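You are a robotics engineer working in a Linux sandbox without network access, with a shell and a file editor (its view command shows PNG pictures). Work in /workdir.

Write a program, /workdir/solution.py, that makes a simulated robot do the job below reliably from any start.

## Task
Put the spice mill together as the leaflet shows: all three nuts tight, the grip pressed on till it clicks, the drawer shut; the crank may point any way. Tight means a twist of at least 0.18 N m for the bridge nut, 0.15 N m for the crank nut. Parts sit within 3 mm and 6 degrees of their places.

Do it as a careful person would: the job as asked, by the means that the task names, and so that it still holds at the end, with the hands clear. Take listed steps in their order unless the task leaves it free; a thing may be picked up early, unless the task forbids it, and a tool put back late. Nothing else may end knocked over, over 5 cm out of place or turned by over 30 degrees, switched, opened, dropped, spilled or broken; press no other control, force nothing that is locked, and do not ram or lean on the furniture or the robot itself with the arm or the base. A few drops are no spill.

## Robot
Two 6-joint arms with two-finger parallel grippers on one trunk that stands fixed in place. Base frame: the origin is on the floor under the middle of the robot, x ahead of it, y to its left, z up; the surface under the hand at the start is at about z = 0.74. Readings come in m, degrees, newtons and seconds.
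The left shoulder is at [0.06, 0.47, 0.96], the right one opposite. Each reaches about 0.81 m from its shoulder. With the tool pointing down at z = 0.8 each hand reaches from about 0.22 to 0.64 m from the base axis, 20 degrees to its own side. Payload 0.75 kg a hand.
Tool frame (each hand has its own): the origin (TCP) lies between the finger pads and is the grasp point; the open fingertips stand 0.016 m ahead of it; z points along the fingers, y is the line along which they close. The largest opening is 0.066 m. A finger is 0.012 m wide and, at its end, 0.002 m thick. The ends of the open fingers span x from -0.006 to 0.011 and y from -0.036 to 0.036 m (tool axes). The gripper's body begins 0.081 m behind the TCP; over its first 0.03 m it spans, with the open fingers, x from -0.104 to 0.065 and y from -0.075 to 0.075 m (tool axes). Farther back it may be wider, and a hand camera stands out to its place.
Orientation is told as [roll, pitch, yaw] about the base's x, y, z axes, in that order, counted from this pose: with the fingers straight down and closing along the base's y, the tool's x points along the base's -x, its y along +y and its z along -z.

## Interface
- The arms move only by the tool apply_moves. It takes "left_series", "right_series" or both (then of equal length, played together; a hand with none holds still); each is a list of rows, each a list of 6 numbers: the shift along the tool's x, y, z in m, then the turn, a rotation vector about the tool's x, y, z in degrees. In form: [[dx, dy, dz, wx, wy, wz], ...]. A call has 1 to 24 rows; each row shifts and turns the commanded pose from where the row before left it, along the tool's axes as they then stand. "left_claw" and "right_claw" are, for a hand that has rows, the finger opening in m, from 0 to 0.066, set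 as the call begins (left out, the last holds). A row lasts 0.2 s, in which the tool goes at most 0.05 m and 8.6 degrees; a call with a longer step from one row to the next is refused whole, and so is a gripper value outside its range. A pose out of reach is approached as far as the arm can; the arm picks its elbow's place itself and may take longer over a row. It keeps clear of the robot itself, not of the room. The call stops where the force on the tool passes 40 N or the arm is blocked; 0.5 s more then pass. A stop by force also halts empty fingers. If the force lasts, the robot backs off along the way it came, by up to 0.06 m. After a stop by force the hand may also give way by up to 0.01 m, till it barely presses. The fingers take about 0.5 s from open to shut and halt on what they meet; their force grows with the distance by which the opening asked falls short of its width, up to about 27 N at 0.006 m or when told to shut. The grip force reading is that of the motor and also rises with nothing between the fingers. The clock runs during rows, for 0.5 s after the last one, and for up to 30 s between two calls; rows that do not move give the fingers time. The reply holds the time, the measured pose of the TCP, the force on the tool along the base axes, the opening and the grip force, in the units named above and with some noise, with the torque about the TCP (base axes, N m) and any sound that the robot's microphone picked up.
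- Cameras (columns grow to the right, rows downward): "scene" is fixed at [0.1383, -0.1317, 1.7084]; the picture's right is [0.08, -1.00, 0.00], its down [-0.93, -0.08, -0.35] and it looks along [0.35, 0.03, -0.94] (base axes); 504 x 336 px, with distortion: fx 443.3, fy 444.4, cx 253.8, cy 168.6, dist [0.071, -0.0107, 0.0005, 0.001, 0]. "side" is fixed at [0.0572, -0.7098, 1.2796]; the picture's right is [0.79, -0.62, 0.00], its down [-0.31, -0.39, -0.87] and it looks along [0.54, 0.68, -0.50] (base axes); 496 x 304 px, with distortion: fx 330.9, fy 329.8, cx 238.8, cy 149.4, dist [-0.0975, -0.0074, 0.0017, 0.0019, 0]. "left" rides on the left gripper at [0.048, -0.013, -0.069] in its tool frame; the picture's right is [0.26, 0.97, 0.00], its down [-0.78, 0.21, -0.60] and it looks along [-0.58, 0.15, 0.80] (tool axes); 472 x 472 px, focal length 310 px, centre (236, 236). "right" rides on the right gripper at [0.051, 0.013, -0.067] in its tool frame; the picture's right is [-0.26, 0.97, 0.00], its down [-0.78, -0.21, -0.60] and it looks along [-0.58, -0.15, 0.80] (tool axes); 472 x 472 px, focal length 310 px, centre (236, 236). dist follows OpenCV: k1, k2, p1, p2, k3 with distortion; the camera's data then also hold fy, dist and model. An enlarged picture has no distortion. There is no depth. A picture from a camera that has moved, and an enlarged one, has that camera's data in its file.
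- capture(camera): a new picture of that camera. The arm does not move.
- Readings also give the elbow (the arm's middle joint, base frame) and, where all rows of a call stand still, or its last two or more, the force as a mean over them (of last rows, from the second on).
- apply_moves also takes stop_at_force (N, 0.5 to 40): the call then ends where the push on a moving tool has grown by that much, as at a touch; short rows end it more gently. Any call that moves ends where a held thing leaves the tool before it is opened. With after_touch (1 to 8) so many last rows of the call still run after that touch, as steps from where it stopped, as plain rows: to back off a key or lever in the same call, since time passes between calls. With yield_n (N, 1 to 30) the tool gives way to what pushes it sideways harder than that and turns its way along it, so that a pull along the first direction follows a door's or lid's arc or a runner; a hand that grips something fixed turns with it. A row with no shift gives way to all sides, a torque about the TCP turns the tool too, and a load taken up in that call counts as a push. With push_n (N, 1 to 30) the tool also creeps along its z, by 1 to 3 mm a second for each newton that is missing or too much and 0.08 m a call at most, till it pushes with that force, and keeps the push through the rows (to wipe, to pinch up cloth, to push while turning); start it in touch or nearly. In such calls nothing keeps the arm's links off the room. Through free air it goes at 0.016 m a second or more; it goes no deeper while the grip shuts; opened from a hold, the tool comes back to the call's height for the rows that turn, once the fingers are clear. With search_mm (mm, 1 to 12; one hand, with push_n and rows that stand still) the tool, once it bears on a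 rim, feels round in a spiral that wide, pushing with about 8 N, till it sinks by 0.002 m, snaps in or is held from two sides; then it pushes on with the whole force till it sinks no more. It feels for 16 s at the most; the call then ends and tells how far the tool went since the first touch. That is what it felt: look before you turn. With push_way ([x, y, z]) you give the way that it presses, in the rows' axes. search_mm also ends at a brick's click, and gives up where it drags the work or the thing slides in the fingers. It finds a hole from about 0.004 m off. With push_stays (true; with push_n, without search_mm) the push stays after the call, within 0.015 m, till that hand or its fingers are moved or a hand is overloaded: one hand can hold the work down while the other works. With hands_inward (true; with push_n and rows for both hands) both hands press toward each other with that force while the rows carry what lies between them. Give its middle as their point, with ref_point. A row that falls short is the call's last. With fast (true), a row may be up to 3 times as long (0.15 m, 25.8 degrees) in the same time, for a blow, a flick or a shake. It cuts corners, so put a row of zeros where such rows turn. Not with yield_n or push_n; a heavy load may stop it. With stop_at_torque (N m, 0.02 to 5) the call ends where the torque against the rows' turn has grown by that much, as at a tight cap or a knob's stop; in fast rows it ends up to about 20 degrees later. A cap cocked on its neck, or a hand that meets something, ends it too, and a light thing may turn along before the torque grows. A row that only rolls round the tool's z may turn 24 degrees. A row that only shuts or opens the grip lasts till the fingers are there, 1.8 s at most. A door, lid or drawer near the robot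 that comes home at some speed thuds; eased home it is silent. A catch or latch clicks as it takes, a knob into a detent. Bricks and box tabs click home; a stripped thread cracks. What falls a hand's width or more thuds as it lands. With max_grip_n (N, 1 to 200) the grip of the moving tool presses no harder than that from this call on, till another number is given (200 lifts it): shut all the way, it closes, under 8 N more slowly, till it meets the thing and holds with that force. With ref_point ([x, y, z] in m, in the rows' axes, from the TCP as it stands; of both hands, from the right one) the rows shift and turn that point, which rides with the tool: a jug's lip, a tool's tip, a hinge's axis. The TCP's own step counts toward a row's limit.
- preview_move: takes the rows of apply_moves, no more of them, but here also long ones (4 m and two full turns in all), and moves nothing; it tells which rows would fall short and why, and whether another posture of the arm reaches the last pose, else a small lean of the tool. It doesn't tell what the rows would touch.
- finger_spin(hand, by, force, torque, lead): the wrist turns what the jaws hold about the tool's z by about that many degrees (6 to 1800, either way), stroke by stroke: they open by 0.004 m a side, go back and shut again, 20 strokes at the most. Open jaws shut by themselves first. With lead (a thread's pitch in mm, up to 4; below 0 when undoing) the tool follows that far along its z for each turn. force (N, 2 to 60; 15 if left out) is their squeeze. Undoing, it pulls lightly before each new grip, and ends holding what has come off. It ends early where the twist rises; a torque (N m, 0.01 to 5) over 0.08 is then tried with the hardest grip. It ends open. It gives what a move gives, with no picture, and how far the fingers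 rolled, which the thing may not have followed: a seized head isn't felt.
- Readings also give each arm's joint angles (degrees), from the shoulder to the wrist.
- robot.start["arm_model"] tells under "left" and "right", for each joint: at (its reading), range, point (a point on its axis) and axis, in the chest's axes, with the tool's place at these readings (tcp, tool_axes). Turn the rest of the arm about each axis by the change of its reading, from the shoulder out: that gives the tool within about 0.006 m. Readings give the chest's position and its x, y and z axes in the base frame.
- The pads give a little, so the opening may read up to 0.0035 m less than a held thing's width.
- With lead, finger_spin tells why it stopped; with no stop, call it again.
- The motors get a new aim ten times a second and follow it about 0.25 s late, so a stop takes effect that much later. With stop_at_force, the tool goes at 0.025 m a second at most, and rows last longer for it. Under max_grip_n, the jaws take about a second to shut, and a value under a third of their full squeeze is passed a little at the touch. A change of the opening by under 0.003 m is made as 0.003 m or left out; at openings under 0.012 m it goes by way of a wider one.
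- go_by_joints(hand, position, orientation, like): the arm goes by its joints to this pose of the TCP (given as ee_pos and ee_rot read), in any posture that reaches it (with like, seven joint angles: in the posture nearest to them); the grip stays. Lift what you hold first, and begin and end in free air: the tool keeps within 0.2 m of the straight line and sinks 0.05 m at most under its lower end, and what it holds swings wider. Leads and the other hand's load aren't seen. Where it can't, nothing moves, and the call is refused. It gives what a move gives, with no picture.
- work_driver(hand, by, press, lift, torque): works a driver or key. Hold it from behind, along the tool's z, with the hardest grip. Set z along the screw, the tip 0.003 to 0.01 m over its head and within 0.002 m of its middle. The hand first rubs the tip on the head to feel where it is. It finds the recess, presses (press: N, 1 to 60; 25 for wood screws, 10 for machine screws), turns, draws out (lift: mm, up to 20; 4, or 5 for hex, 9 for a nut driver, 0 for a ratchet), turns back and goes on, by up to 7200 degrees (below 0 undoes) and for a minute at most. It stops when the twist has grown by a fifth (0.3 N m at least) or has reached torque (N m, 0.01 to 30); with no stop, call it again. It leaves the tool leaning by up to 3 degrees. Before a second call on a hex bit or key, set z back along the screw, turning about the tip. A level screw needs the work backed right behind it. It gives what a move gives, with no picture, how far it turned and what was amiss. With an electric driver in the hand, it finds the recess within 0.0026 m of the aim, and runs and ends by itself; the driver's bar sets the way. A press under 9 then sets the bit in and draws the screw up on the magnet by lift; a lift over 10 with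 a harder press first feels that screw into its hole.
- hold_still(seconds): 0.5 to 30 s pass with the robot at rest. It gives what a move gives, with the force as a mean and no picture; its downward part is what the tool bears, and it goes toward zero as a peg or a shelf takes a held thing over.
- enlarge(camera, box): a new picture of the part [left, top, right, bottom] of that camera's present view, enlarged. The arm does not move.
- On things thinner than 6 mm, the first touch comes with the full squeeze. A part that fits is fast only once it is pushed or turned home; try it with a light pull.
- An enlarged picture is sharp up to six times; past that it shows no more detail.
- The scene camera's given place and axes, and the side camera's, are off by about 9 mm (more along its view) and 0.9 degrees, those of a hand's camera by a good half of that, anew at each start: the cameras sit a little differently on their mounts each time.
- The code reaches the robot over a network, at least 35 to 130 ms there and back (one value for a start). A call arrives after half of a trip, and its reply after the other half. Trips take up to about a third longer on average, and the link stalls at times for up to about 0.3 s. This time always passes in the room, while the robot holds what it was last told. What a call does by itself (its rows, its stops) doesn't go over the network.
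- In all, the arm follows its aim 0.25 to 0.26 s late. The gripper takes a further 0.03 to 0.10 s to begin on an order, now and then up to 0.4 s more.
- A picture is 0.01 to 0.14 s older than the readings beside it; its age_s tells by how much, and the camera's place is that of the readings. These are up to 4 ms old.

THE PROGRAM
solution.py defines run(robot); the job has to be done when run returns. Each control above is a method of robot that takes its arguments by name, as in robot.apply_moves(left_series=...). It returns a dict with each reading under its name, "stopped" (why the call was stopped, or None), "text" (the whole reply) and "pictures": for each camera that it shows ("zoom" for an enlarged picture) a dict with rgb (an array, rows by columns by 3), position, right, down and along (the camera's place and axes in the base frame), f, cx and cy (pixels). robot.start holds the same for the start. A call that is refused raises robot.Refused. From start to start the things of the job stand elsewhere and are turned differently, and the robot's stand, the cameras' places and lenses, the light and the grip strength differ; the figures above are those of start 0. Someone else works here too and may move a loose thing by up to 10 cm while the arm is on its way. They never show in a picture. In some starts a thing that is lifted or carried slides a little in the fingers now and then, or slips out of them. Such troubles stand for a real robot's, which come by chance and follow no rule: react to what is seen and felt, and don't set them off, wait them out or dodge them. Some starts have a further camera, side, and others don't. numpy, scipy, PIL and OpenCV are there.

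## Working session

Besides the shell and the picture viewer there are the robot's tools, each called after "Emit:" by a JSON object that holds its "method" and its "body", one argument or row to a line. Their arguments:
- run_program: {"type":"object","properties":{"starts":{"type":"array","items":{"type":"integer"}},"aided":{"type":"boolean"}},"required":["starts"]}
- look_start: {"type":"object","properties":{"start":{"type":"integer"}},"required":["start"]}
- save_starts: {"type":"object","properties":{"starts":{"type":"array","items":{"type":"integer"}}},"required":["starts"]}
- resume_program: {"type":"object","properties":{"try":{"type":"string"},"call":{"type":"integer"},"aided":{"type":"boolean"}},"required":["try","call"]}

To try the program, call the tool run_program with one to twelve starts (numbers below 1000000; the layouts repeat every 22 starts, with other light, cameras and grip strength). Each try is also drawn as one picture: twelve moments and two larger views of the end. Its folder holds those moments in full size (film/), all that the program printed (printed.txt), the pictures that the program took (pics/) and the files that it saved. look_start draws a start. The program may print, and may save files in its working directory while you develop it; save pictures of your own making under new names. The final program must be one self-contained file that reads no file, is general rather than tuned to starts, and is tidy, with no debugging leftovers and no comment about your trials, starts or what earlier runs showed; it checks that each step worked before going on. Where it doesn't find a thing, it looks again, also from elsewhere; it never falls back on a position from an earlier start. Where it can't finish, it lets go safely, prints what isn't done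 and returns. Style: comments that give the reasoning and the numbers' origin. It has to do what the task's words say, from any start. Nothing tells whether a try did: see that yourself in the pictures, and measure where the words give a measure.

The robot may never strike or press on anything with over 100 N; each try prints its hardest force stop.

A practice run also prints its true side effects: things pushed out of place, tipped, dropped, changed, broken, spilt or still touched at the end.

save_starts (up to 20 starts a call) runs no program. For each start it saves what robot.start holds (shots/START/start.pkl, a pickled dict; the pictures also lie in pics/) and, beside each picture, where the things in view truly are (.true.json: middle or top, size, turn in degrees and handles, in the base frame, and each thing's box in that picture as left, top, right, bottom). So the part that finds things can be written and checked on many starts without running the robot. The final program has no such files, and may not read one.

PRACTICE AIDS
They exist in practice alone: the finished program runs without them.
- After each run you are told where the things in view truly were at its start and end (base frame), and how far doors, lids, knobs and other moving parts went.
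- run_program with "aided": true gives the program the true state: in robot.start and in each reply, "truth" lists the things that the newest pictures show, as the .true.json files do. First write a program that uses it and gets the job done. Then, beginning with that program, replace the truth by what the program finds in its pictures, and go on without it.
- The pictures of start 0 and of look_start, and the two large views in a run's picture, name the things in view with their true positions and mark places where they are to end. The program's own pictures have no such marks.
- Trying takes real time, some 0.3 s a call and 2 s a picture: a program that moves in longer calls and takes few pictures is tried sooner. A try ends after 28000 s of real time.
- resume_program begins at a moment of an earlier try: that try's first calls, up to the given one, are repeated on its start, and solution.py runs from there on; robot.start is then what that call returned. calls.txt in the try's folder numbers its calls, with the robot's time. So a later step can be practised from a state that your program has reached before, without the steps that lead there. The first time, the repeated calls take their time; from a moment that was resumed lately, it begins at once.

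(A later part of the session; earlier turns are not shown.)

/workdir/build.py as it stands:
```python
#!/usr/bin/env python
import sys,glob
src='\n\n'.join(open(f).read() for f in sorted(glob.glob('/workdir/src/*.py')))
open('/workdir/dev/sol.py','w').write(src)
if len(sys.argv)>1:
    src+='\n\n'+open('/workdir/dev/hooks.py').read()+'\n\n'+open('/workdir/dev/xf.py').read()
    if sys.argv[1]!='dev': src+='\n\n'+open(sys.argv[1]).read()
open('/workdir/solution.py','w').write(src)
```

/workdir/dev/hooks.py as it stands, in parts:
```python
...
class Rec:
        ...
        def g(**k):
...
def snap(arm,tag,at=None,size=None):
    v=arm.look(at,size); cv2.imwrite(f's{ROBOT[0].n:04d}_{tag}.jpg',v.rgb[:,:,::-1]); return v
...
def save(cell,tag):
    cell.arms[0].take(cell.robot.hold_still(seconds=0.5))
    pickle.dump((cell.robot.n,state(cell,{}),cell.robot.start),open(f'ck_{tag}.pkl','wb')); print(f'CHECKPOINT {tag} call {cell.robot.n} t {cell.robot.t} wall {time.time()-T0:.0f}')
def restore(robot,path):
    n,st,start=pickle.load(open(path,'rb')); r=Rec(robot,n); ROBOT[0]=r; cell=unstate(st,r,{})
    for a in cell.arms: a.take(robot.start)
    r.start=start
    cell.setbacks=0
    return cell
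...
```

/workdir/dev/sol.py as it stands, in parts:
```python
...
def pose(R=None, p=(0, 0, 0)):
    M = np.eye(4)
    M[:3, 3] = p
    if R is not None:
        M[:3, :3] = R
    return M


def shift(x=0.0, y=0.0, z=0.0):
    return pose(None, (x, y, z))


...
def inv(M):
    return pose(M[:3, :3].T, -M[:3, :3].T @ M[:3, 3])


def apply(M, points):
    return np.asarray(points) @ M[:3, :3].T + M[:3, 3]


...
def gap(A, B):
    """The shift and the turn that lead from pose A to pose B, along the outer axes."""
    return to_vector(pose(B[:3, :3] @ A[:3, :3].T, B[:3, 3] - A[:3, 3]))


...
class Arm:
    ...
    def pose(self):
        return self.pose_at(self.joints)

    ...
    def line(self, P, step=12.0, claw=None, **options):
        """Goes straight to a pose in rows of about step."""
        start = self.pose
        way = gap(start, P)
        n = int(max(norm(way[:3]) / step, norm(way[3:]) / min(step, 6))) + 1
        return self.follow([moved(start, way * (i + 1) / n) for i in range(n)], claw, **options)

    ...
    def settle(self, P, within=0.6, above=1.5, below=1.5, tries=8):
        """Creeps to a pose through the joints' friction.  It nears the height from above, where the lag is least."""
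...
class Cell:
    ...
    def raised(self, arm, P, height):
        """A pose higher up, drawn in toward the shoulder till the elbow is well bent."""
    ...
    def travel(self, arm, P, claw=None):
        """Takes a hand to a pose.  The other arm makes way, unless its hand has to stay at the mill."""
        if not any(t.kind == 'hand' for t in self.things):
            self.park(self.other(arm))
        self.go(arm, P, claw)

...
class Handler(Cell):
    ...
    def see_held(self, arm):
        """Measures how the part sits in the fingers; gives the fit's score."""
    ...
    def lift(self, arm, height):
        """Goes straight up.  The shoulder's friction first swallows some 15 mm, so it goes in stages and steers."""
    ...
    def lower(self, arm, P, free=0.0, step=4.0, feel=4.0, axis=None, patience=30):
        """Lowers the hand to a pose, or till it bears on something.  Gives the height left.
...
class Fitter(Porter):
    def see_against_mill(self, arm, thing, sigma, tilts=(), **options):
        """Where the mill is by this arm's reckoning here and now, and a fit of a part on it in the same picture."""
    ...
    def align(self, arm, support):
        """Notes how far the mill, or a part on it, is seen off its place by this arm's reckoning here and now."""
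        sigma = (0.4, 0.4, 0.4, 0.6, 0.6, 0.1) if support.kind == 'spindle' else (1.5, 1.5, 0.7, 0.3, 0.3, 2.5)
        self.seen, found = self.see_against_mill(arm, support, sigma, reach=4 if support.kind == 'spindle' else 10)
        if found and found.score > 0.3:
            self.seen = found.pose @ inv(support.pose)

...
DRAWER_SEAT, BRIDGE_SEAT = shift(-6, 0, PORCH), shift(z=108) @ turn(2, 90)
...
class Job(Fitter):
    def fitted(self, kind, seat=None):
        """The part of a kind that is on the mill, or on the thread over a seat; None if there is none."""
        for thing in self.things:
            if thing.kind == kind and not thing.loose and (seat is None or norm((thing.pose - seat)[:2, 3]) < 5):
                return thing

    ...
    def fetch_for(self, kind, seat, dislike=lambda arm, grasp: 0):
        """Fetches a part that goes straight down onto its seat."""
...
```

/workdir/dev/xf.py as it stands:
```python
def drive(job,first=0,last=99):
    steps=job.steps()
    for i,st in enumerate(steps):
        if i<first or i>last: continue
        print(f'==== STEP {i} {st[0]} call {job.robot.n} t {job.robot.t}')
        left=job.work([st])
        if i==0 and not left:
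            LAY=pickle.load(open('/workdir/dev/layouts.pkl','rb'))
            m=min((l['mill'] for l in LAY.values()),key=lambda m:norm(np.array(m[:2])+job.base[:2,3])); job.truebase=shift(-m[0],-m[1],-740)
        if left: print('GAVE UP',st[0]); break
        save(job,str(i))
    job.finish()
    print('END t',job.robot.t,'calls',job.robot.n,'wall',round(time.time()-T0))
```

```bash
cd /workdir; cat src/75_clear.py; cat dev/hooks.py
```

```text
# ---------------------------------------------------------------------------------------------------------------
# Parts that are in the way, have fallen over, or lie where no hand can take them
# ---------------------------------------------------------------------------------------------------------------

SHOVE = 54          # the longest push between two looks: a pushed part soon veers off


def pushed(thing, start, direction, radius):
    """The poses of a part, each 2 mm, as a round peg goes against it in a straight line.

    The part slides and turns as the table's friction, spread evenly under it, lets it; the peg slips along it
    where it would have to push more than 25 degrees off the edge's normal.
    """
    hull = cv2.convexHull(np.float32(apply(thing.pose, thing.shape.points)[:, :2]))[:, 0]
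    edge = level(np.vstack([np.linspace(a, b, int(norm(b - a)) + 2)[1:] for a, b in zip(hull, np.roll(hull, 1, 0))]), 0)
    spread, M = 0.5 * ((edge - edge.mean(0)) ** 2).sum(1).mean(), np.eye(4)
    for step in count():
        peg, points = start + 2 * step * direction, apply(M, edge)
        contact, middle = points[norm(points - peg, axis=1).argmin()], points.mean(0)
        if norm(contact - peg) < radius:
            lever = np.cross((0, 0, 1), contact - middle)
            give, normal = np.eye(3) + np.outer(lever, lever) / spread, (contact - peg) / norm(contact - peg)
            angle = np.clip(wrap(heading(np.linalg.solve(give, direction)) - heading(normal)), -25, 25)
            force = apply(turn(2, angle), normal)
            force *= (radius - norm(contact - peg)) / max(normal @ give @ force, 0.5)
            M = shift(*middle + force) @ turn(2, np.degrees(lever @ force / spread)) @ shift(*-middle) @ M
        yield M @ thing.pose


class Porter(Handler):
    def within_reach(self, kind, M, room, limit=np.inf):
        return any(effort(hold) < limit for hold in self.takes(kind, M, room, rough_grasps(kind)))

    def leave_on_table(self, thing, takes):
        """One of some holds, and a hold that leaves the part on a free patch, as near to its first rest as can be."""
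        kind, room = thing.kind, self.room(thing)
        for more in (0, 25, 40, 55, 70, 90):
            pitch = RESTS[kind][0][0]
            pitch = abs(pitch - more)
            sides = {(pitch, 0), (-pitch, 0), (0, pitch), (0, -pitch)} if len(spins(kind)) < 3 else [(pitch, 0)]
            legs = [(take, hold_on_table(take.arm, take.grasp, kind, M, room, 0.75 if more else 0.3))
                    for tilts in sides for M in self.free_places(thing, tilts, takes[0].arm, *self.arms, spots=4)
                    for take in takes]
            best = min(legs, key=lambda leg: effort(*leg), default=None)
            if best and effort(*best) < np.inf:
                return best

    def put_aside(self, thing):
        """Moves a part to a free patch; tells whether there was a way to."""
        def awkward(take):
            # A hand tilts by some 55 degrees; a grasp farther than that from the part's top can't set it upright.
            return effort(take) + max(125 - slant(take.grasp.pose), 0) / 10 * (RESTS[thing.kind][0][0] == 0)

        if not thing.sure:
            self.inspect(thing)
        takes = feasible(self.takes(thing.kind, thing.pose, self.room(thing), rough_grasps(thing.kind)))
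        leg = takes and self.leave_on_table(thing, sorted(takes, key=awkward)[:5])
        if leg:
            self.carry(thing, *leg)
        return bool(leg)

    def carry(self, thing, take, leave):
        print('CARRY', thing.kind, take.arm.side, round(take.cost, 1), round(leave.cost, 1), to_vector(take.grasp.pose), to_vector(leave.pose))
        self.pick(thing, take)
        self.set_down(leave)

    def put_down(self, arm):
        """Empties a hand."""
        leg = self.leave_on_table(arm.held[0], [Hold(0, arm, arm.grasp, None)])
        if leg is None:
            raise Trouble(f'there is no place to put the {arm.held[0].kind} down')
        self.set_down(leg[1])

    def pushes(self, thing, arms):
        """The straight pushes that one of the arms can give a part: length, hold, direction, the part's poses.

        The peg is the shut fingertips, or the cone of the held spindle, which reaches behind the mill and farther out.
        """
        held = arms[0].held
        if held:
            radius, tool = 13 if thing.middle[2] > 9 else 7, inv(held[1])
            styles = [shift(z=16) @ turn(1, -a) @ turn(2, -heading(tool[:2, 2])) @ tool for a in (0, 12, 24, 36)]
        else:
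            radius, styles = 5, [lean((0, 0, 7), 0, tilt) @ shift(z=-16) for tilt in (10, 25, 40, 50, 57)]
        room, part = self.room(thing, *held[:1] if held else ()), Room([thing])
        middle = thing.middle * (1, 1, 0)
        # A part veers off by up to 25 degrees, and must not go over the table's edge.
        for angle in range(-60, 61, 15) if self.ahead(middle) < 70 else range(0, 360, 15):
            along, across = turn(2, angle)[:3, :2].T
            half = abs((apply(thing.pose, thing.shape.points) - middle) @ across).max()
            for aside in np.array([0, -1, 1]) * half * (0.75 if half > 25 else 0.4):
                start = middle + aside * across
                while part.distance(start[None] + (0, 0, 8)) < radius + 9:
                    start = start - 2 * along
                hold = self.hold_for_pushing(start, along * SHOVE, styles, room, arms, part)
                if hold.cost < np.inf:
                    poses = list(islice(pushed(thing, start, along, radius), 100))
                    for length in (24, 38, SHOVE, 80, 110, 140, 170, 198):
                        end = self.hold_for_pushing(start + along * length, 0 * along, styles, room, arms, Room([]))
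                        if end.cost == np.inf or any(room.distance(apply(M, thing.shape.points)) < 1
                                                     for M in poses[length // 2:max(length // 2 - 16, 8):-4]):
                            break
                        yield length, hold, along, poses

    def plan_push(self, thing, goal_room, arms):
        """The shortest push after which a hand can take a part, or else one that brings it nearer and into the open."""
        def remoteness(M):
            p = apply(M, thing.shape.middle)
            return min(abs(norm((p - arm.shoulder)[:2]) - 450) for arm in self.arms) - goal_room.distance(p[None], 60)

        def trouble(push):
            # What is drawn toward the shoulder stays within reach, wherever it veers.
            length, hold, along, _ = push
            outward = thing.middle - hold.arm.shoulder
            return length + 25 * hold.cost + max(norm(outward[:2]) - 560, 0) * along @ outward / norm(outward) / 2

        pushes = sorted(self.pushes(thing, arms), key=trouble)
        for length, hold, along, poses in pushes:
            if any(effort(take) < 2.5 for take in self.takes(thing.kind, poses[length // 2], goal_room, grasps_for(thing.kind))):
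                break
        else:
            gains = [remoteness(thing.pose) - remoteness(poses[length // 2]) - length / 8 for length, _, _, poses in pushes]
            if max(gains, default=0) <= 0:
                return None
            length, hold, along, poses = pushes[np.argmax(gains)]
        return hold, along * min(length, SHOVE), poses[min(length, SHOVE) // 2]

    def hold_for_pushing(self, start, way, styles, room, arms, part):
        def room_for(arm, P):
            if arm.held is None:
                return True
            spine = apply(P @ arm.held[1], [(0, 0, z) for z in (-11, 0, 20, 35, 50, 65)])
            return all(room.distance(spine + move) > 8 and room.distance(spine[1:2] + move) > 16
                       for move in (0 * way, way / 2, way, (0, 0, 25), (0, 0, 50)))

        holds = [Hold(np.inf, None, None, None)]
        for arm in arms if room.distance(np.array([start + way * k + (0, 0, 8) for k in (0, 0.5, 1)])) > 7 else ():
            opening = arm.width if arm.held else 0
            tools = [shift(*start) @ turn(2, heading(start - arm.shoulder) + aside) @ style
                     for style in styles for aside in (0, -12, 12, -25, 25, -40, 40, -65, 65, -90, 90)]
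            options = [(P, [P, shift(*way) @ P, shift(*way / 2) @ P, shift(z=35) @ P]) for P in tools
                       if arm.margin(P) > 0 and room_for(arm, P) and part.clearance(P, opening) > 2.5]
            holds.append(easiest(arm, None, room, opening, options))
        return min(holds, key=lambda hold: hold.cost)

    def nudge(self, thing, goal_room, arms):
        """Pushes a part toward a place where a hand can take it; tells whether there was a way to."""
        push = self.plan_push(thing, goal_room, arms)
        if push:
            self.shove(thing, *push)
        return bool(push)

    def shove(self, thing, hold, way, expected):
        arm, before = hold.arm, thing.middle
        print('SHOVE', thing.kind, arm.side, round(hold.cost, 1), to_vector(hold.pose), way, to_vector(expected))
        self.travel(arm, shift(z=45) @ hold.pose, self.room().widest([shift(z=28) @ hold.pose], 0))
        arm.line(shift(z=35) @ hold.pose, 6)
        P = shift(*apply(self.see_lying(arm, thing, 4), thing.shape.middle) - before) @ hold.pose
        if not arm.held:
            arm.jaws(0)
        self.lower(arm, P, feel=0, step=6)
        # Where the shoulder has to rise on the way, its friction is taken up first, or the peg would drag.
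        for _ in range(6 if (arm.joints_for(shift(*way) @ P) - arm.joints)[1] < -0.3 else 0):
            if (arm.pose - P)[2, 3] < 2:
                arm.line(shift(z=3.5) @ arm.pose, 3)
        for share in np.linspace(0, 1, int(norm(way) / 5) + 1)[1:]:
            arm.line(shift(*way * share) @ P, 2.5)
            print('    shove', gap(shift(*way * share) @ P, arm.pose), arm.force)
            if norm(gap(shift(*way * share) @ P, arm.pose)[:2]) > 8:
                break
        arm.line(shift(*-6 * way / norm(way)) @ arm.pose, 3)
        self.lift(arm, 35)
        thing.pose, self.begun = expected, True
        self.inspect(thing)

    def free(self, thing):
        """Does one thing that makes a part easier to take: moves it, moves a neighbour, or pushes it."""
        neighbours = [t for t in self.movable() if t is not thing and norm(t.middle - thing.middle) < 160]
        if not (self.put_aside(thing)
                or any(self.within_reach(thing.kind, thing.pose, self.room(thing, t)) and self.put_aside(t)
                       for t in neighbours)
                or self.nudge(thing, self.room(thing), self.arms)):
            raise Trouble(f'no hand can get at the {thing.kind}', thing)

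    def movable(self):
        """The parts that may be put elsewhere for the time being."""
        return [t for t in self.things if t.loose and t.kind not in ('block', 'spindle')]

    def stranded(self, limit=3.5):
        """The parts that no hand could take with less effort than limit, once the mill is built up."""
        room = Room([t for t in self.things if not t.loose or t.kind == 'block'] + [Thing('assembly', np.eye(4))])
        # After many setbacks it is better to get on; a part is tried for again when its turn comes.
        return [t for t in self.movable() if self.setbacks < 7 and not self.within_reach(t.kind, t.pose, room, limit)]

    def bring_near(self, arms):
        """Moves or pushes the stranded parts, as far as there is a way to."""
        for thing in self.stranded():
            for _ in range(7):
                if not thing.sure:
                    self.inspect(thing)
                room = self.room(thing, *self.loose('spindle')) + Room([Thing('assembly', np.eye(4))])
                if not ((arms[0].held is None and self.put_aside(thing)) or self.nudge(thing, room, arms)):
                    break
                if thing not in self.stranded():
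                    break

    def fetch(self, kind, leave):
        """Gets a part into a hand that can bring it to the mill; gives the hold for that."""
        for arm in self.arms:
            if arm.held:
                thing, old = arm.held[0], arm.hold
                # After a failure the same grasp gets one more try; more for the spindle, which can't stand on the table.
                if thing.kind == kind and old.failures < (4 if kind == 'spindle' else 1):
                    hold = leave(arm, arm.grasp, self.room(thing))
                    old.failures += 1
                    if hold.cost < np.inf:
                        return hold
                self.put_down(arm)
        for _ in range(8):
            plans = [(*self.plan(thing, leave), thing) for thing in self.loose(kind)]
            cost, legs, thing = min(plans, key=lambda plan: plan[0])
            if cost == np.inf:
                self.free(thing)
                continue
            print('PLAN', thing.kind, *[f'{a.arm.side} {a.cost:.1f} {b.cost:.1f} {a.grasp.pose[:3, 3]} {180 - slant(a.grasp.pose):.0f} {to_vector(b.pose)}' for a, b in legs])
            take, hold = legs[-1]
            if len(legs) > 1:
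                self.carry(thing, *legs[0])
                take.pose = shift(*(thing.pose - legs[0][1].pose)[:2, 3]) @ take.pose
            if thing.sure:
                self.pick(thing, take)
                return hold
        raise Trouble(f'no way was found to bring the {kind} to the mill')
# ======== dev hooks ========
import pickle, os, sys, json, time
np.set_printoptions(precision=2,suppress=True,linewidth=200)
NAMES={'spice drawer':'drawer','burr spindle':'spindle','ring burr':'ring','copper hopper':'hopper','mill bridge':'bridge','mill crank':'crank','bridge nut':'nut','crank nut':'cap','crank grip':'grip','spindle block':'block'}
class Rec:
    """counts calls, keeps a log of the moves"""
    def __init__(s,robot,n=0): s.r=robot; s.start=robot.start; s.Refused=robot.Refused; s.n=n; s.t=0; s.log=open('moves.txt','w')
    def __getattr__(s,name):
        f=getattr(s.r,name)
        def g(**k):
            r=f(**k); s.n+=1; s.t=r.get('t',s.t); s.text=r.get('text','')
            if name not in('capture','enlarge'):
                for side in ('left','right'):
                    if side+'_series' in k or k.get('hand')==side or name=='hold_still':
                        rows=np.array(k.get(side+'_series',[[0]*6])); 
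                        print(s.n,r['t'],name[:5],side[0],len(rows),(rows.sum(0)*[1e3,1e3,1e3,1,1,1]).round(1),{a:b for a,b in k.items() if 'series' not in a},'->',r[side+'_ee_pos'],r[side+'_ee_rot'],'F',r[side+'_ft_force'],'T',r[side+'_wrist_torque'],'w',r[side+'_gripper_width'],r[side+'_grasp_force'],extra(r),file=s.log,flush=True)
                if extra(r): print('   !',s.n,str(extra(r))[:150])
            return r
        return g
def extra(r): return {k:v for k,v in r.items() if not k.startswith(('left_','right_','chest')) and k not in('t','text','pictures','truth') and v and 'allow' not in k and 'so far' not in k} or ''
ROBOT=[None]; NPIC=[0]
def dbg(view,items,tag):
    sc=2 if view.size.max()<600 else 1
    im=cv2.resize(view.rgb[:,:,::-1],None,fx=sc,fy=sc,interpolation=cv2.INTER_CUBIC)
    for shape,M,oth in items:
        P,n=view.outline(shape,M,oth,4)
        if len(P)==0: continue
        u=view.pixels(P); off,w=view.nearest_edges(u,n,2)
        for p,o,k in zip(u,off,w): cv2.circle(im,tuple(np.int32(((p+0.5)*sc-0.5)*8)),7,(0,255,0) if abs(o)<1 and k>0.3 else (255,0,255),-1,cv2.LINE_AA,3)
    cv2.imwrite(f'd{ROBOT[0].n:04d}_{tag}.jpg',im)
KIND={id(s):k for k,s in SHAPES.items()}
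_locate=locate
def locate(view,shape,expected,sigma,frame=None,others=(),*a,**k):
    f=_locate(view,shape,expected,sigma,frame,others,*a,**k); tag=KIND.get(id(shape),'x')
    dbg(view,[(shape,f.pose,others)],tag)
    c=shift(*shape.middle) if tag=='mill' else np.eye(4)
    print(f'   see {ROBOT[0].n} {tag} {f.score:.2f} n{f.count} d',gap(expected@c,f.pose@c))
    pickle.dump(dict(rgb=view.rgb,f=view.f,centre=view.centre,camera=view.camera,blockers=[(KIND.get(id(s),'finger%d'%(s is FINGER_MASKS[1])),M) for s,M in view.blockers],expected=expected,found=f.pose,sigma=sigma,frame=frame,others=[(KIND.get(id(s)),M) for s,M in others]),open(f'v{ROBOT[0].n:04d}_{tag}.pkl','wb'))
    return f
def snap(arm,tag,at=None,size=None):
    v=arm.look(at,size); cv2.imwrite(f's{ROBOT[0].n:04d}_{tag}.jpg',v.rgb[:,:,::-1]); return v
def scene_snap(cell,tag,at=(0,0,100),half=130,cam='scene'):
    lens=cell.robot.start['pictures'][cam] if cam in cell.robot.start['pictures'] else cell.lenses[cam]
    v=View(lens,cell.arms[0].base@camera_pose(lens)); u=v.pixels(np.array(at,float)); h=half*v.f/norm(v.camera[:3,3]-at)
    r=cell.robot.enlarge(camera=cam,box=[int(x) for x in (u[0]-h*1.3,u[1]-h,u[0]+h*1.3,u[1]+h)])
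    cv2.imwrite(f's{ROBOT[0].n:04d}_{tag}.jpg',r['pictures']['zoom']['rgb'][:,:,::-1]); return r
def truth(cell,*kinds,near=1e9):
    r=cell.robot.capture(camera='scene'); t=r.get('truth') or []; t=t['things'] if isinstance(t,dict) else t
    for x in t:
        p=apply(cell.truebase,np.array(x['centre'])*1e3)
        if NAMES.get(x['name']) in kinds and norm(p[:2])<near: print('   TRUTH',x['name'],p,'yaw',x['yaw'],{k:v for k,v in x.items() if k not in('name','centre','size','yaw','box','foot_top_z') and v})
class Pk(pickle.Pickler):
    def persistent_id(s,o):
        if isinstance(o,Rec): return 'robot'
        if isinstance(o,Shape): return KIND.get(id(o))
    def reducer_override(s,o):
        if isinstance(o,type) and globals().get(o.__name__) is o: return (str,('CLS:'+o.__name__,))
        return NotImplemented
def state(o,memo):
    if isinstance(o,Rec): return ('@robot',)
    if isinstance(o,Shape): return ('@shape',KIND.get(id(o)))
    if type(o).__name__ in globals() and hasattr(o,'__dict__'):
        if id(o) not in memo: memo[id(o)]=d={'@cls':type(o).__name__}; d.update({k:state(v,memo) for k,v in o.__dict__.items()})
        return memo[id(o)]
    if type(o) in(list,tuple): return type(o)(state(v,memo) for v in o)
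    if type(o) is dict: return {k:state(v,memo) for k,v in o.items()}
    return o
def unstate(o,robot,memo):
    if type(o) is tuple and o and isinstance(o[0],str) and o[0]=='@robot': return robot
    if type(o) is tuple and o and isinstance(o[0],str) and o[0]=='@shape': return SHAPES.get(o[1])
    if type(o) is dict and '@cls' in o:
        if id(o) not in memo:
            c=globals()['Job' if o['@cls']=='Cell' and 'Job' in globals() else o['@cls']]; memo[id(o)]=x=c.__new__(c); x.__dict__.update({k:unstate(v,robot,memo) for k,v in o.items() if k!='@cls'})
        return memo[id(o)]
    if type(o) in(list,tuple): return type(o)(unstate(v,robot,memo) for v in o)
    if type(o) is dict: return {k:unstate(v,robot,memo) for k,v in o.items()}
    return o
def save(cell,tag):
    cell.arms[0].take(cell.robot.hold_still(seconds=0.5))
    pickle.dump((cell.robot.n,state(cell,{}),cell.robot.start),open(f'ck_{tag}.pkl','wb')); print(f'CHECKPOINT {tag} call {cell.robot.n} t {cell.robot.t} wall {time.time()-T0:.0f}')
def restore(robot,path):
    n,st,start=pickle.load(open(path,'rb')); r=Rec(robot,n); ROBOT[0]=r; cell=unstate(st,r,{})
    for a in cell.arms: a.take(robot.start)
    r.start=start
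    cell.setbacks=0
    return cell
T0=time.time()
def again(f,*a):
    try: return f(*a)
    except Trouble as e: print('TROUBLE',e); return f(*a)
_tinit=Tints.__init__
def _t2(s,view,area,stand):
    _tinit(s,view,area,stand)
    if ROBOT[0] and ROBOT[0].n>20: pickle.dump(dict(rgb=view.rgb,f=view.f,centre=view.centre,camera=view.camera,blockers=[(KIND.get(id(x),'finger%d'%(x is FINGER_MASKS[1])),M) for x,M in view.blockers],area=area,stand=stand),open(f't{ROBOT[0].n:04d}.pkl','wb'))
Tints.__init__=_t2
```

```bash
cd /workdir; grep -nE "====|Trying|GAVE|PLAN|SEATED|LEFT|FOLLOWED|TRUTH|truth" runs/044_start32/printed.txt | cut -c1-200 | head -120
```

```text
1:==== STEP 6 put the bridge on call 402 t 0
2:PLAN bridge right 1.5 1.3 [-46.36   0.    18.36] 45 [  0.    0.  109.5   0.    0.   90. ]
16:  LEFT bridge 55.5 0.3 [-1.71  0.68  0.33 -0.87  1.03  0.76]
19:  FOLLOWED [-2.15  1.13  0.44 -0.67  0.9   0.63]
25:  LEFT bridge 36 -0.9 [ 0.27  0.07 -0.89  0.08  0.19  0.12]
28:  FOLLOWED [ 0.88  0.76 -0.24  0.13 -0.09  0.  ]
39:  LEFT bridge 22 33.6 [ 0.12 -1.17 33.61  0.22 -0.89 -0.07]
52:  LEFT bridge 22 21.2 [ 0.33 -2.15 21.21 -0.74  0.39 -0.61]
56:Trying to put the bridge on: the bridge did not go into its place.
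63:PLAN bridge right 0.0 0.3 [-3.08  0.   20.46] 20 [-190. -125.    0.    0.    0.    0.] right 1.7 2.1 [-21.09   0.    17.54] 52 [  0.    0.  109.5   0.    0.   90. ]
88:  LEFT bridge 55.5 -0.8 [-0.8  -0.8  -0.81 -1.06  1.38  0.77]
91:  FOLLOWED [-0.89 -0.71 -0.7  -0.92  1.33  0.58]
103:  LEFT bridge 36 13.6 [ 1.28 -1.41 13.64 -0.19 -0.56 -0.26]
116:  LEFT bridge 36 5.0 [ 0.29 -0.2   5.02  0.38  0.67 -0.36]
129:  LEFT bridge 36 20.8 [ 1.77  0.1  20.83  0.59 -0.7  -0.03]
143:  LEFT bridge 36 6.9 [ 0.3   0.27  6.91  0.26  0.27 -0.21]
154:  LEFT bridge 36 15.7 [-0.33 -0.84 15.74  0.28 -0.59 -0.07]
155:Trying to put the bridge on: the bridge did not go into its place.
168:  LEFT bridge 55.5 -0.1 [ 0.55 -2.5  -0.15 -1.09  0.24 -0.02]
171:  FOLLOWED [ 1.71 -2.42 -0.02 -0.8   0.07 -0.42]
184:  LEFT bridge 36 5.0 [-0.06  0.59  4.98  0.49  0.23 -0.01]
194:  LEFT bridge 36 16.5 [ 1.81 -1.81 16.45  0.12 -0.49  0.03]
208:  LEFT bridge 36 5.4 [ 0.69 -0.26  5.4  -0.31 -0.72  0.19]
225:  LEFT bridge 36 5.1 [ 0.02  0.13  5.11  0.1   0.16 -0.03]
240:  LEFT bridge 36 14.9 [ 1.54 -0.78 14.91  0.44 -0.94  0.03]
241:Trying to put the bridge on: the bridge did not go into its place.
249:PLAN bridge right 2.1 2.1 [-21.09   0.    17.54] 52 [  0.    0.  109.5   0.    0.   90. ]
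260:  LEFT bridge 55.5 -0.4 [-0.45  0.19 -0.45 -1.17  0.77  0.33]
263:  FOLLOWED [-0.87 -0.15 -0.78 -1.18  0.74  0.31]
279:  LEFT bridge 36 10.5 [ 0.44 -1.06 10.46 -0.21 -0.63  0.22]
291:  LEFT bridge 36 11.6 [ 0.81 -0.23 11.64  0.54 -0.64  0.38]
295:  LEFT bridge 36 -0.3 [-0.43  0.53 -0.32 -0.07  0.38  0.02]
298:  FOLLOWED [ 0.17  0.92  0.08  0.07  0.21 -0.12]
315:  LEFT bridge 22 -0.9 [-1.69 -0.94 -0.88 -1.05 -0.28 -0.21]
318:  FOLLOWED [-0.71  0.01 -0.36  0.43 -0.88  0.43]
321:  SEATED bridge 0.79 135 [-0.58 -0.98  0.48  0.45 -0.4   0.35]
324:   TRUTH mill bridge [ -0.11  -1.41 115.  ] yaw -90.0 {}
325:==== STEP 6 put the bridge on call 857 t 1296.2
326:PLAN bridge right 1.0 1.1 [-47.09   0.    17.54] 52 [  0.    0.  109.5   0.    0.   90. ]
340:  LEFT bridge 55.5 -7.9 [ 1.3  -1.41 -7.91 -0.07  0.19 -0.11]
343:  FOLLOWED [ 2.09 -0.85 -7.42  0.01  0.02 -0.35]
359:  LEFT bridge 36 -4.7 [-1.04 -1.58 -4.72 -0.61  0.79 -0.09]
362:  FOLLOWED [-0.05  0.16  8.18 16.62 -0.19 -0.3 ]
366:Trying to put the bridge on: the bridge did not go into its place.
373:PLAN bridge right 1.5 2.1 [-21.09   0.    17.54] 52 [  0.    0.  109.5   0.    0.   90. ]
384:  LEFT bridge 55.5 -5.2 [ 0.48  0.82 -5.18 -0.19  0.3   0.43]
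387:  FOLLOWED [ 1.11  1.35 -3.39  0.02  0.06  0.16]
400:  LEFT bridge 36 16.8 [ 0.34 -0.77 16.8   0.14 -0.25  0.3 ]
412:  LEFT bridge 36 5.3 [-0.26  0.29  5.28 -0.21 -0.23 -0.01]
426:  LEFT bridge 36 4.9 [ 0.31 -0.88  4.86  0.44  0.86 -0.6 ]
446:  LEFT bridge 36 5.1 [-0.64 -0.84  5.05  0.31  0.36 -0.11]
456:  LEFT bridge 36 17.5 [-0.51  0.12 17.49  0.11 -0.24  0.96]
457:Trying to put the bridge on: the bridge did not go into its place.
468:  LEFT bridge 55.5 -0.1 [ 1.04  0.17 -0.05 -0.16  0.42  0.29]
471:  FOLLOWED [1.58 0.89 0.33 0.07 0.46 0.03]
477:  LEFT bridge 36 -7.9 [-0.08 -0.42 -7.95 -0.06 -0.02  0.31]
480:  FOLLOWED [ 0.33  0.25 -7.37  0.03 -0.39  0.19]
491:  LEFT bridge 22 30.7 [-0.58 -0.51 30.74  0.29 -0.58 -0.21]
508:  LEFT bridge 22 1.0 [-1.7  -1.04  0.98 -0.49  0.53  0.64]
511:  FOLLOWED [-1.43 -1.02  1.44 -1.48  0.19  0.77]
514:  SEATED bridge 0.87 134 [-0.62 -0.9   0.28  0.34 -0.06 -0.35]
517:   TRUTH mill bridge [ -1.11  -1.41 115.  ] yaw -90.0 {}
518:==== STEP 6 put the bridge on call 1100 t 1660.7
519:PLAN bridge right 1.0 1.1 [-47.09   0.    17.54] 52 [  0.    0.  109.5   0.    0.   90. ]
523:Trying to put the bridge on: the hand did not get to the bridge.
534:Trying to put the bridge on: the bridge was not found.
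545:Trying to put the bridge on: the bridge was not found.
556:Trying to put the bridge on: the bridge was not found.
567:Trying to put the bridge on: the bridge was not found.
571:Trying to put the bridge on: the bridge is not where it seemed to be.
582:Trying to put the bridge on: the bridge was not found.
585:Trying to put the bridge on: the bridge is not where it seemed to be.
596:Trying to put the bridge on: the bridge was not found.
607:Trying to put the bridge on: the bridge was not found.
618:Trying to put the bridge on: the bridge was not found.
629:Trying to put the bridge on: the bridge was not found.
630:GAVE UP put the bridge on
```

```bash
cd /workdir; sed -n 55,136p src/10_shapes.py; grep -hE "LEFT bridge" runs/04[0123]_start*/printed.txt runs/03[6-9]_start*/printed.txt | awk '{print $3,$4}' | tr '\n' ';'
```

```text
            n_points += k * n
            n_quads += face.size
        quads = np.vstack(quads)
        corner = np.vstack(points)[quads]
        normal = np.cross(corner[:, 2] - corner[:, 0], corner[:, 3] - corner[:, 1])
        normal /= norm(normal, axis=1)[:, None] + 1e-12
        normals = [normal[np.vstack(sides)]]
        # A bend of over 50 degrees shows as a line even where both of its faces are seen.
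        sharp = [(normals[0][:, 0] * normals[0][:, 1]).sum(1) < 0.65]
        for rim in rims:
            i = n_points + np.arange(len(rim))
            points.append(rim)
            edges.append(np.c_[i, np.roll(i, -1)])
            normals.append(np.tile([0, 0, 1.0], (len(rim), 2, 1)))
            sharp.append(np.ones(len(rim), bool))
            n_points += len(rim)
        self.points, self.edges = np.vstack(points), np.vstack(edges)
        self.normals, self.sharp = np.vstack(normals), np.concatenate(sharp)
        self.triangles = np.vstack([quads[:, [0, 1, 2]], quads[:, [0, 2, 3]]])
        self.middle = (self.points.min(0) + self.points.max(0)) / 2
        self.radius = norm(self.points - self.middle, axis=1).max()


PORCH, TOP, STUD_Y, STUD_TIP, RECESS = 7.5, 74, 48, 130, 58     # heights on the mill, and its studs
PIN = 70        # from the crank's hub to its pin


def mill_shape():
    lofts = [prism(oblong(-48, 48, -60, 60, 6), 58, TOP), prism(oblong(-84, 56, -66, 66, 6), 0, PORCH),
             prism(oblong(-42, 42, 30, 46), PORCH, 42), prism(oblong(-42, 42, -46, -30), PORCH, 42),
             prism(oblong(-42, 42, -46, 46), 42, 58)]
    rims = [level(circle(21.5), TOP)]
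    for side in (-1, 1):
        stud = (0, side * STUD_Y)
        lofts.append(prism(circle(6.1, 6, stud), TOP, TOP + 4.2))
        lofts.append(lathe([(3, TOP + 4.2), (3, STUD_TIP - 1), (2.1, STUD_TIP), (0, STUD_TIP)], 24, stud))
        rims.append(level(circle(3.5, 24, (-72, side * 56.2)), PORCH + 0.5))
    return Shape(lofts, rims)


def drawer_shape():
    """The origin is under the middle of the box; the knob is toward -x."""
    outer, inner = oblong(-30.3, 34.1, -29, 29), oblong(-30.3, 30.1, -25, 25)
    box = np.array([level(outer * 0, 0), level(outer, 0), level(outer, 30.3), level(inner, 30.3), level(inner, 4.5),
                    level(inner * 0, 4.5)])
    knob = lathe([(4.5, 0), (4.5, 7.9), (6.1, 8.2), (8.6, 10.5), (8.6, 15.6), (6, 19.2), (0, 19.2)], 24)
    return Shape([box, prism(oblong(-36, -30.3, -29, 29), 0, 32), apply(shift(-36, 0, 16.9) @ turn(1, -90), knob)])


def finger_shapes(grow=0.0):
    """Both fingers when shut, in the tool's frame: wedges that taper to the tip."""
    g = grow
    tip = np.array([[5.6 + g, -g], [5.6 + g, 0.2 + g], [-4.8 - g, 0.2 + g], [-4.8 - g, -g]])
    root = np.array([[15.3 + g, 5 - g if g else 24.7], [15.3 + g, 24.8 + g], [-22.8 - g, 14 + g], [-22.8 - g, 5 - g]])
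    loft = np.array([level(root, -35), level(tip, 16 + g), level(np.tile(tip.mean(0), (4, 1)), 16 + g)])
    return Shape([loft]), Shape([(loft * [1, -1, 1])[:, ::-1]])


HOPPER_PROFILE = [(27, 0), (26.7, 5), (24.9, 10), (26.7, 13), (28.4, 16), (30.4, 20), (31.7, 24), (33.1, 28), (34, 34)]

# A part's origin is at the foot of its axis as it stands in the mill; the spindle's is under its cone.
SHAPES = {
    'mill': mill_shape(),
    'block': Shape([prism(oblong(-35, 35, -35, 35, 6), 0, 18)]),
    'drawer': drawer_shape(),
    'spindle': Shape([lathe([(0, -11), (3.5, -11), (3.5, 0), (13.1, 0), (13.1, 2.1), (5, 20.2), (5, 86.2),
                             (2.9, 86.2), (2.9, 105.3), (2.5, 105.7), (0, 105.7)], 32)]),
    'ring': Shape([lathe([(15, 0), (19.8, 0), (21, 1.5), (21, 26), (16.8, 26), (14, 8), (15, 0)])]),
    'hopper': Shape([lathe([(21.5, 10), (21.5, 0), *HOPPER_PROFILE, (31.4, 34), (26, 20), (21.5, 10)], 48)]),
    'bridge': Shape([prism(oblong(-60, 60, -12, 12, 11, 6), 0, 14)],
                    [level(circle(r, 24, (x, 0)), 14) for r, x in ((3.7, -STUD_Y), (5.5, 0), (3.7, STUD_Y))]),
    'nut': Shape([lathe([(0, 0), (6.5, 0), (6.5, 5.5), (12.2, 5.5), (12.9, 6.4), (12.9, 14.7), (12.2, 16), (0, 16)])],
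                 [level(circle(3.85, 24), 16)]),
    'crank': Shape([prism(circle(11), 0, 11.7), prism(oblong(8, 79, -7, 7, 6.9, 6), 0, 9.7),
                    lathe([(3.5, 9.7), (3.5, 24), (2.3, 25.2), (0, 25.2)], 24, (PIN, 0))],
                   [level(circle(3.3, 24), 11.7)]),
    'cap': Shape([prism(circle(7), 0, 4), np.array([level(star(*r), z) for r, z in (
        ((0, 0), 4), ((13.07, 11.2), 4), ((13.07, 11.2), 15), ((10.06, 8.63), 18), ((0, 0), 18))])]),
    'grip': Shape([lathe([(0, 0), (8, 0), (8.5, 6), (12.5, 17), (13.5, 22), (13, 27), (10, 31), (5, 33), (0, 33)], 32)]),
    'leaflet': Shape([prism(oblong(0, 1, -210, 210), 9, 309)]),
}
FINGERS, FINGER_MASKS = finger_shapes(), finger_shapes(0.8)
55.5 -1.9;36 0.2;22 1.0;55.5 -1.7;36 6.2;36 6.3;36 1.1;22 -0.3;55.5 -0.9;36 -8.3;22 0.2;55.5 -5.7;36 -3.1;22 -0.2;55.5 -0.0;36 0.4;22 0.5;55.5 0.9;36 4.5;36 0.9;22 0.2;55.5 -0.8;36 -0.2;22 -0.5;55.5 -2.0;36 1.0;36 -2.6;36 -28.4;22 1.1;55.5 -4.0;36 -0.7;22 -0.2;55.5 -1.8;36 -0.7;22 0.9;55.5 -1.2;36 0.3;22 -0.2;55.5 0.8;36 -4.4;22 0.6;55.5 0.8;36 -2.4;22 0.1;55.5 0.0;36 5.6;36 0.2;22 0.4;
```

```bash
cd /workdir; cat src/40_plan.py | sed -n 75,184p
```

```text
    def __init__(self, things):
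        self.boxes = []
        for thing in things:
            for *bounds, r in SOLIDS[thing.kind]:
                low, high = np.array(bounds[::2], float), np.array(bounds[1::2], float)
                self.boxes.append((inv(thing.pose @ shift(*(low + high) / 2)), (high - low) / 2 - (r, r, 0), r))

    def __add__(self, other):
        both = Room([])
        both.boxes = self.boxes + other.boxes
        return both

    def distance(self, points, limit=30.0):
        """The least distance from some points to the things, up to a limit."""
        middle = (points.min(0) + points.max(0)) / 2
        radius = norm(points - middle, axis=1).max()
        for frame, half, r in self.boxes:
            if norm(np.maximum(abs(apply(frame, middle)) - half, 0)) - r - radius < limit:
                d = abs(apply(frame, points)) - half
                flat = np.hypot(*np.maximum(d[:, :2], 0).T) + np.minimum(d[:, :2].max(1), 0) - r
                both = np.hypot(np.maximum(flat, 0), np.maximum(d[:, 2], 0)) + np.minimum(np.maximum(flat, d[:, 2]), 0)
                limit = min(limit, both.min())
        return limit

    def clearance(self, P, opening):
        """How near the hand comes to anything.  Only the fingertips are let near the table."""
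        finger = FINGER_POINTS + (0, opening / 2, 0)
        fingers, hand = apply(P, np.vstack([finger, finger * (1, -1, 1)])), apply(P, HAND_POINTS)
        return min(self.distance(fingers), self.distance(hand) - 2, hand[:, 2].min() - 2, 8 * fingers[:, 2].min())

    def widest(self, poses, least):
        """The widest opening that leaves the hand room at some poses; the wider it is, the more its camera sees."""
        return next((w for w in range(OPEN, least, -5) if all(self.clearance(P, w) > 8 for P in poses)), least)


class Grasp:
    """The tool's pose on a part, the part's width there, the opening to come with, and how little it is liked."""

    def __init__(self, M, width, opening, cost):
        self.pose, self.width, self.opening, self.cost = M, width, opening, cost


PAD = 9         # how far ahead of the TCP the fingers bear on a part: they taper, and meet it near their tips
TILTS = (10, 20, 30, 38, 45, 52)


def pinch(point, azimuth, tilt, width, cost=0.0, spare=16, back=0.0):
    M = lean(point, azimuth, tilt) @ shift(z=-PAD - back)
    return Grasp(M, width, min(width + spare, OPEN), cost + abs(tilt - 25) / 30)


def grasps_for(kind):
    """The grasps by which a part can be fitted."""
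    if kind == 'drawer':
        return [pinch((-18, 0, 18), azimuth, tilt, 58) for azimuth in (0, 180) for tilt in TILTS]
    if kind == 'spindle':
        # Should it have fallen over, it is taken near its cone, where it lies highest, and with the very fingertips.
        return ([pinch((0, 0, z), 0, tilt, 10, (z - 50) / 30, 24) for z in (50, 66, 80) for tilt in TILTS]
                + [pinch((0, 0, z), 0, tilt, 10, 1.5, 24, 2.5) for z in (38, 50) for tilt in (45, 52, 60, 68)])
    if kind == 'ring':
        return [pinch((0, 0, 21), 0, tilt, 42, spare=14) for tilt in TILTS]
    if kind == 'hopper':
        # Wider than the jaws open, it is taken by its wall, which flares by 14 degrees near the rim.
        return [Grasp(shift(0, side * 31.6, 29) @ turn(0, -side * 14) @ lean((0, 0, 0), 0, tilt) @ shift(z=-PAD - 1),
                      3, 22, tilt / 30) for side in (1, -1) for tilt in (0, *TILTS)]
    if kind == 'bridge':
        return [pinch((x, 0, 12), 0, tilt, 24, (x / 25) ** 2) for x in (0, -14, -28, -40) for tilt in TILTS]
    if kind in ('nut', 'cap'):
        return [pinch((0, 0, 11), 0, tilt, 26) for tilt in TILTS]
    if kind == 'crank':
        # Taken by its arm, it turns in the fingers as soon as the hub touches anything.
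        return [pinch((x, 0, 10.5), azimuth, tilt, 14 if x else 22, 1.5 if x else 0)
                for x, azimuth in ((0, 0), (0, 180), (20, 0), (26, 180)) for tilt in TILTS]
    # The grip lies on its side, so the fingers come at it from any angle to its axis.
    return [pinch((0, 0, 22.5), 0, tilt, 27, abs(abs(tilt) - 55) / 60 - abs(tilt - 25) / 30 + 0.5 * (tilt < 0))
            for tilt in (-100, -85, -70, -55, -45, -35, -26, 40, 50, 60, 70, 80, 90, 100, 110, 120, 127)]


# Lines along which the jaws can close on a part that is only to be moved: a point, its axes (y is the line),
# the width, how little it is liked, and how far the fingers may tilt from the part's z axis.
ACROSS, ALONG, UPRIGHT = np.eye(4), turn(2, 90), turn(0, 90)
PINCHES = {
    'drawer': [((-18, 0, 16), ACROSS, 58, 0.3, 180), ((12, 0, 16), ACROSS, 58, 0.5, 180),
               ((-49, 0, 17), ACROSS, 17, 1.5, 180), ((-10, 0, 16), UPRIGHT, 31, 1, 180),
               *(((0, y, 24), ACROSS, 4, 1, 45) for y in (-27, 27)), ((32, 0, 24), ALONG, 4, 1.2, 30)],
    'spindle': [((0, 0, z), ACROSS, 10, 0.3, 150) for z in (32, 55, 78)],
    'ring': [((0, 0, 13), ACROSS, 42, 0.3, 180)],
    'hopper': [((0, 0, 8), ACROSS, 52, 0.5, -70)],          # by its foot, and then only from beside or below
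    'bridge': [((x, 0, 7), axes, width, 0.3 + abs(x) / 45, 180)
               for x in (0, -25, -48, 25) for axes, width in ((ACROSS, 24), (UPRIGHT, 14))],
    'nut': [((0, 0, 10.5), ACROSS, 26, 0.3, 180)],
    'cap': [((0, 0, 10.5), ACROSS, 26, 0.3, 180)],
    'crank': [*(((x, 0, 5), ACROSS, 14, 0.3 + abs(x - 30) / 40, 180) for x in (22, 40, 56)),
              ((35, 0, 5), UPRIGHT, 10, 0.5, 180), *(((0, 0, 6), turn(2, a), 22, 1.2, 70) for a in (0, 25, -25))],
    # The grip's head is nearly a ball; taken askew, it turns between the closing jaws.
    'grip': [((0, 0, 22), ACROSS, 27, 0.3, 180), ((0, 0, 10), ACROSS, 20, 1.5, 180), ((0, 0, 17), UPRIGHT, 33, 1.5, 0),
             *(((0, 0, 21), turn(0, a), 29, 0.3 + a / 35, 180) for a in (20, 40))],
}


def rough_grasps(kind):
    """The grasps by which a part can be moved, however it lies.  Some are shallow, to stay off the table."""
    grasps = grasps_for(kind)
    for point, axes, width, cost, limit in PINCHES[kind]:
        for tilt in range(-180, 180, 12):
            for azimuth, back in ((0, 0), (180, 0), (0, 4.5), (180, 4.5)):
                if abs(tilt) <= limit or 0 < -limit <= abs(tilt):
                    M = shift(*point) @ axes @ lean((0, 0, 0), azimuth, tilt) @ shift(z=-PAD - back)
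                    grasps.append(Grasp(M, width, min(width + 12, OPEN), cost + back / 9))
    return grasps
```

```bash
cd /workdir; cat > dev/x61.py <<'EOF'
def run(robot):
    job=restore(robot,'/workdir/runs/043_start32/ck_5.pkl')
    job.area=(job.area[0]-30,*job.area[1:])
    print('cams',list(job.robot.start['pictures']))
    hold=job.fetch_for('bridge',BRIDGE_SEAT,lambda arm,g: 5*(g.pose[0,3]<-30))
    arm=hold.arm; thing=arm.held[0]; job.seen=np.eye(4)
    def tool(h): return job.seen@shift(z=h)@hold.pose@inv(arm.held[1])
    job.travel(arm,job.raised(arm,tool(61),22)); arm.line(tool(71),6)
    job.lower(arm,tool(64.5),step=10); job.align(arm,job.mill); job.see_held(arm)
    job.lower(arm,tool(59.5),step=3,feel=0); arm.settle(tool(58),0.5,3,np.inf,6)
    print('LEFT',job.lower(arm,tool(45),10,3,4,job.seen))
    save(job,'b')
    def height(): return (arm.pose@arm.held[1]-job.seen@hold.pose)[2,3]
    def contact(d):
        for k in range(4):
            job.align(arm,job.mill); job.see_held(arm)
            if height()<38:
                job.lift(arm,44-height()); arm.line(shift(z=max(height(),42))@tool(0),5)
                job.see_held(arm)
            job.lower(arm,shift(*d)@tool(40),step=3,feel=0)
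            arm.settle(shift(*d)@tool(38.5),0.5,3,np.inf,6)
            left=job.lower(arm,shift(*d)@tool(31),3,3,0)
            print('CONTACT',left,height(),gap(tool(36),arm.pose),arm.force)
            if left>3: return True
    def lean_of():
        mill,f=job.see_against_mill(arm,job.fitted('spindle'),(0.5,0.5,0.3,5,5,0.1),reach=10)
        M=inv(mill)@f.pose; print('LEAN',round(f.score,2),apply(M,(0,0,86)))
    contact((0,2,0))
    start=arm.pose; lean_of()
    for y in (4,8,12,8,4,0,-4,-8,-12,-8,-4,0):
        arm.line(shift(y=y,z=(arm.pose-start)[2,3])@start,2,stop_at_force=12)
        print('SWEEP',y,gap(start,arm.pose),arm.force,round(height(),1)); lean_of(); snap(arm,'sw')
        if height()<32: break
    job.see_held(arm)
EOF
./build.py dev/x61.py
```

```text
(no output)
```

Emit:
{"method": "resume_program", "body": {
  "try": "043_start32",
  "call": 402,
  "aided": true
}}

```text
start 32: the program ran to its end; ended at 615 s after 64 calls; force stops 0; side effects: mill bridge is still touched; picture: runs/045_start32/film.png
truly, at the start (base frame, m): spice drawer middle [0.431, 0.15, 0.756], turned -125.0 degrees; burr spindle middle [0.638, 0.092, 0.805], turned -93.0 degrees; ring burr middle [0.434, -0.039, 0.753], turned 84.0 degrees; copper hopper middle [0.475, 0.329, 0.757], turned 111.0 degrees; mill bridge middle [0.662, -0.231, 0.747], turned -94.0 degrees; mill crank middle [0.452, -0.285, 0.752], turned 149.0 degrees; bridge nut middle [0.347, -0.055, 0.748], turned 14.0 degrees; bridge nut middle [0.542, -0.204, 0.748], turned 7.0 degrees; crank nut middle [0.492, -0.13, 0.749], turned -53.0 degrees; crank grip middle [0.337, -0.237, 0.752], turned 150.0 degrees; spindle block middle [0.638, 0.092, 0.749], turned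 -93.0 degrees
truly, at the end (base frame, m): spice drawer middle [0.571, -0.021, 0.764], turned -90.0 degrees; burr spindle middle [0.587, -0.013, 0.847], turned -65.0 degrees; ring burr middle [0.586, -0.02, 0.811], turned 34.0 degrees; copper hopper middle [0.586, -0.02, 0.831], turned -29.0 degrees; mill bridge middle [0.588, -0.007, 0.894], turned -91.0 degrees; mill crank middle [0.452, -0.285, 0.752], turned 149.0 degrees; bridge nut middle [0.347, -0.055, 0.748], turned 14.0 degrees; bridge nut middle [0.542, -0.204, 0.748], turned 7.0 degrees; crank nut middle [0.492, -0.13, 0.749], turned -53.0 degrees; crank grip middle [0.337, -0.237, 0.752], turned 150.0 degrees; spindle block middle [0.634, 0.092, 0.749], turned -93.0 degrees; leaflet middle [0.818, 0.055, 0.873], turned -94.0 degrees; drip dish middle [0.387, 0.54, 0.748], turned -90.0 degrees; steel infuser middle [0.497, 0.51, 0.763], turned -90.0 degrees; tank lid middle [0.372, 0.72, 0.753], turned -90.0 degrees; small oak shelf middle [0.489, 0.66, 0.747], turned -90.0 degrees
 -0.73 -0.58 -0.94]
   see 428 bridge 0.95 n149 d [ 0.43 -0.73 -2.93 -3.89 -0.44 -0.52]
    sink [-1.69  0.53 -4.03 -0.87  1.17  0.92] 0 [-0.7 -0.7 -0.6]
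LEFT -7.944521866386424
CHECKPOINT b call 436 t 593.2 wall 32
   see 437 mill 0.90 n89 d [-0.56 -1.74  0.33 -0.25 -0.03 -0.26]
   see 438 bridge 0.93 n147 d [ 0.03 -0.05 -0.05 -0.06 -0.02 -0.03]
   see 438 bridge 0.93 n147 d [ 0.03 -0.05 -0.05 -0.06 -0.02 -0.04]
    sink [ 0.13  0.06  5.82  0.18 -0.3   0.15] 2.7 [ 5.   2.6 -1.5]
    sink [ 0.03  0.26  5.92  0.18 -0.3   0.15] 5.8 [-1.5 -0.9 -1.8]
    sink [ 0.01  0.39  6.2   0.27 -0.37  0.18] 9.1 [-0.5 -0.9 -0.6]
    sink [ 0.66  0.99  9.29  0.27 -0.38  0.03] 15.2 [-2.8 -1.8 -1.2]
    sink [ 0.98  0.79  8.89  0.23 -0.66  0.25] 17.8 [1.5 1.  0.4]
    sink [ 0.85  0.99  8.19  0.25 -0.49  0.18] 20.1 [-4.  -2.2 -1.2]
    sink [ 0.6   1.13  7.18  0.14 -0.46  0.47] 22.0 [ 0.3  0.2 -0.2]
    sink [-0.28  0.94  4.4   0.19 -0.17  0.31] 0 [-0.6 -0.8  1.1]
    sink [ 0.05  1.21  4.39  0.34  0.19 -0.15] 3.0 [-4.1 -1.9  1.5]
    sink [ 0.79  1.91  4.35  0.62 -0.02 -0.16] 5.9 [-3.  -1.8  2.6]
    sink [ 0.78  2.12  4.02  0.72 -0.02 -0.06] 8.6 [ 2.3 -0.7  6.1]
CONTACT 4.022156804827205 35.6098031983113 [ 0.78  4.1  -0.98  0.72 -0.02 -0.06] [ 2.3 -0.7  6.1]
   see 453 mill 0.95 n90 d [-0.63 -1.63  0.14 -0.33  0.08 -0.29]
   see 453 spindle 0.90 n45 d [-0.12 -1.01  0.06 -1.08  0.43 -0.  ]
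LEAN 0.9 [  0.53   0.61 144.03]
SWEEP 4 [ 0.69  0.9  -0.05  0.05  0.45 -0.13] [-4.6 -2.5  4.3] 35.6
   see 455 mill 0.95 n89 d [-0.37 -1.94  0.35 -0.49  0.01 -0.29]
   see 455 spindle 0.82 n39 d [-0.07  0.4  -0.02  0.58  0.61  0.  ]
LEAN 0.82 [  0.86  -0.46 143.97]
SWEEP 8 [ 0.21  5.65 -0.38 -0.18  0.14 -0.16] [-2.7 -2.9  6.4] 35.1
   see 458 mill 0.95 n85 d [-0.7  -1.85  0.34 -0.34  0.07 -0.32]
   see 458 spindle 0.78 n51 d [-0.14 -0.22  0.04 -0.42  0.16 -0.  ]
LEAN 0.78 [  0.09   0.4  144.03]
SWEEP 12 [ 1.07  9.43 -0.03 -0.2   0.08  0.06] [-4.6 -3.8  4.2] 35.4
   see 461 mill 0.89 n78 d [-0.58 -0.96  0.28 -0.16  0.13 -0.23]
   see 461 spindle 0.54 n56 d [-0.01  0.2  -0.03  0.22  0.21  0.  ]
LEAN 0.54 [  0.31  -0.13 143.97]
SWEEP 8 [-0.45  9.26 -5.98 -0.35  0.46  0.18] [ 0.5 -0.2  4.8] 29.3
   see 464 mill 0.94 n96 d [-0.68 -1.89  0.43 -0.47  0.07 -0.4 ]
   see 464 spindle 0.47 n54 d [-0.01  0.08  0.09  0.01 -0.83  0.  ]
LEAN 0.47 [ -1.26   0.06 144.08]
   see 466 bridge 0.91 n156 d [ 0.54  1.29  9.21 12.2  -0.43 -0.7 ]
   see 466 bridge 0.91 n156 d [ 0.54  1.29  9.22 12.2  -0.42 -0.7 ]
```

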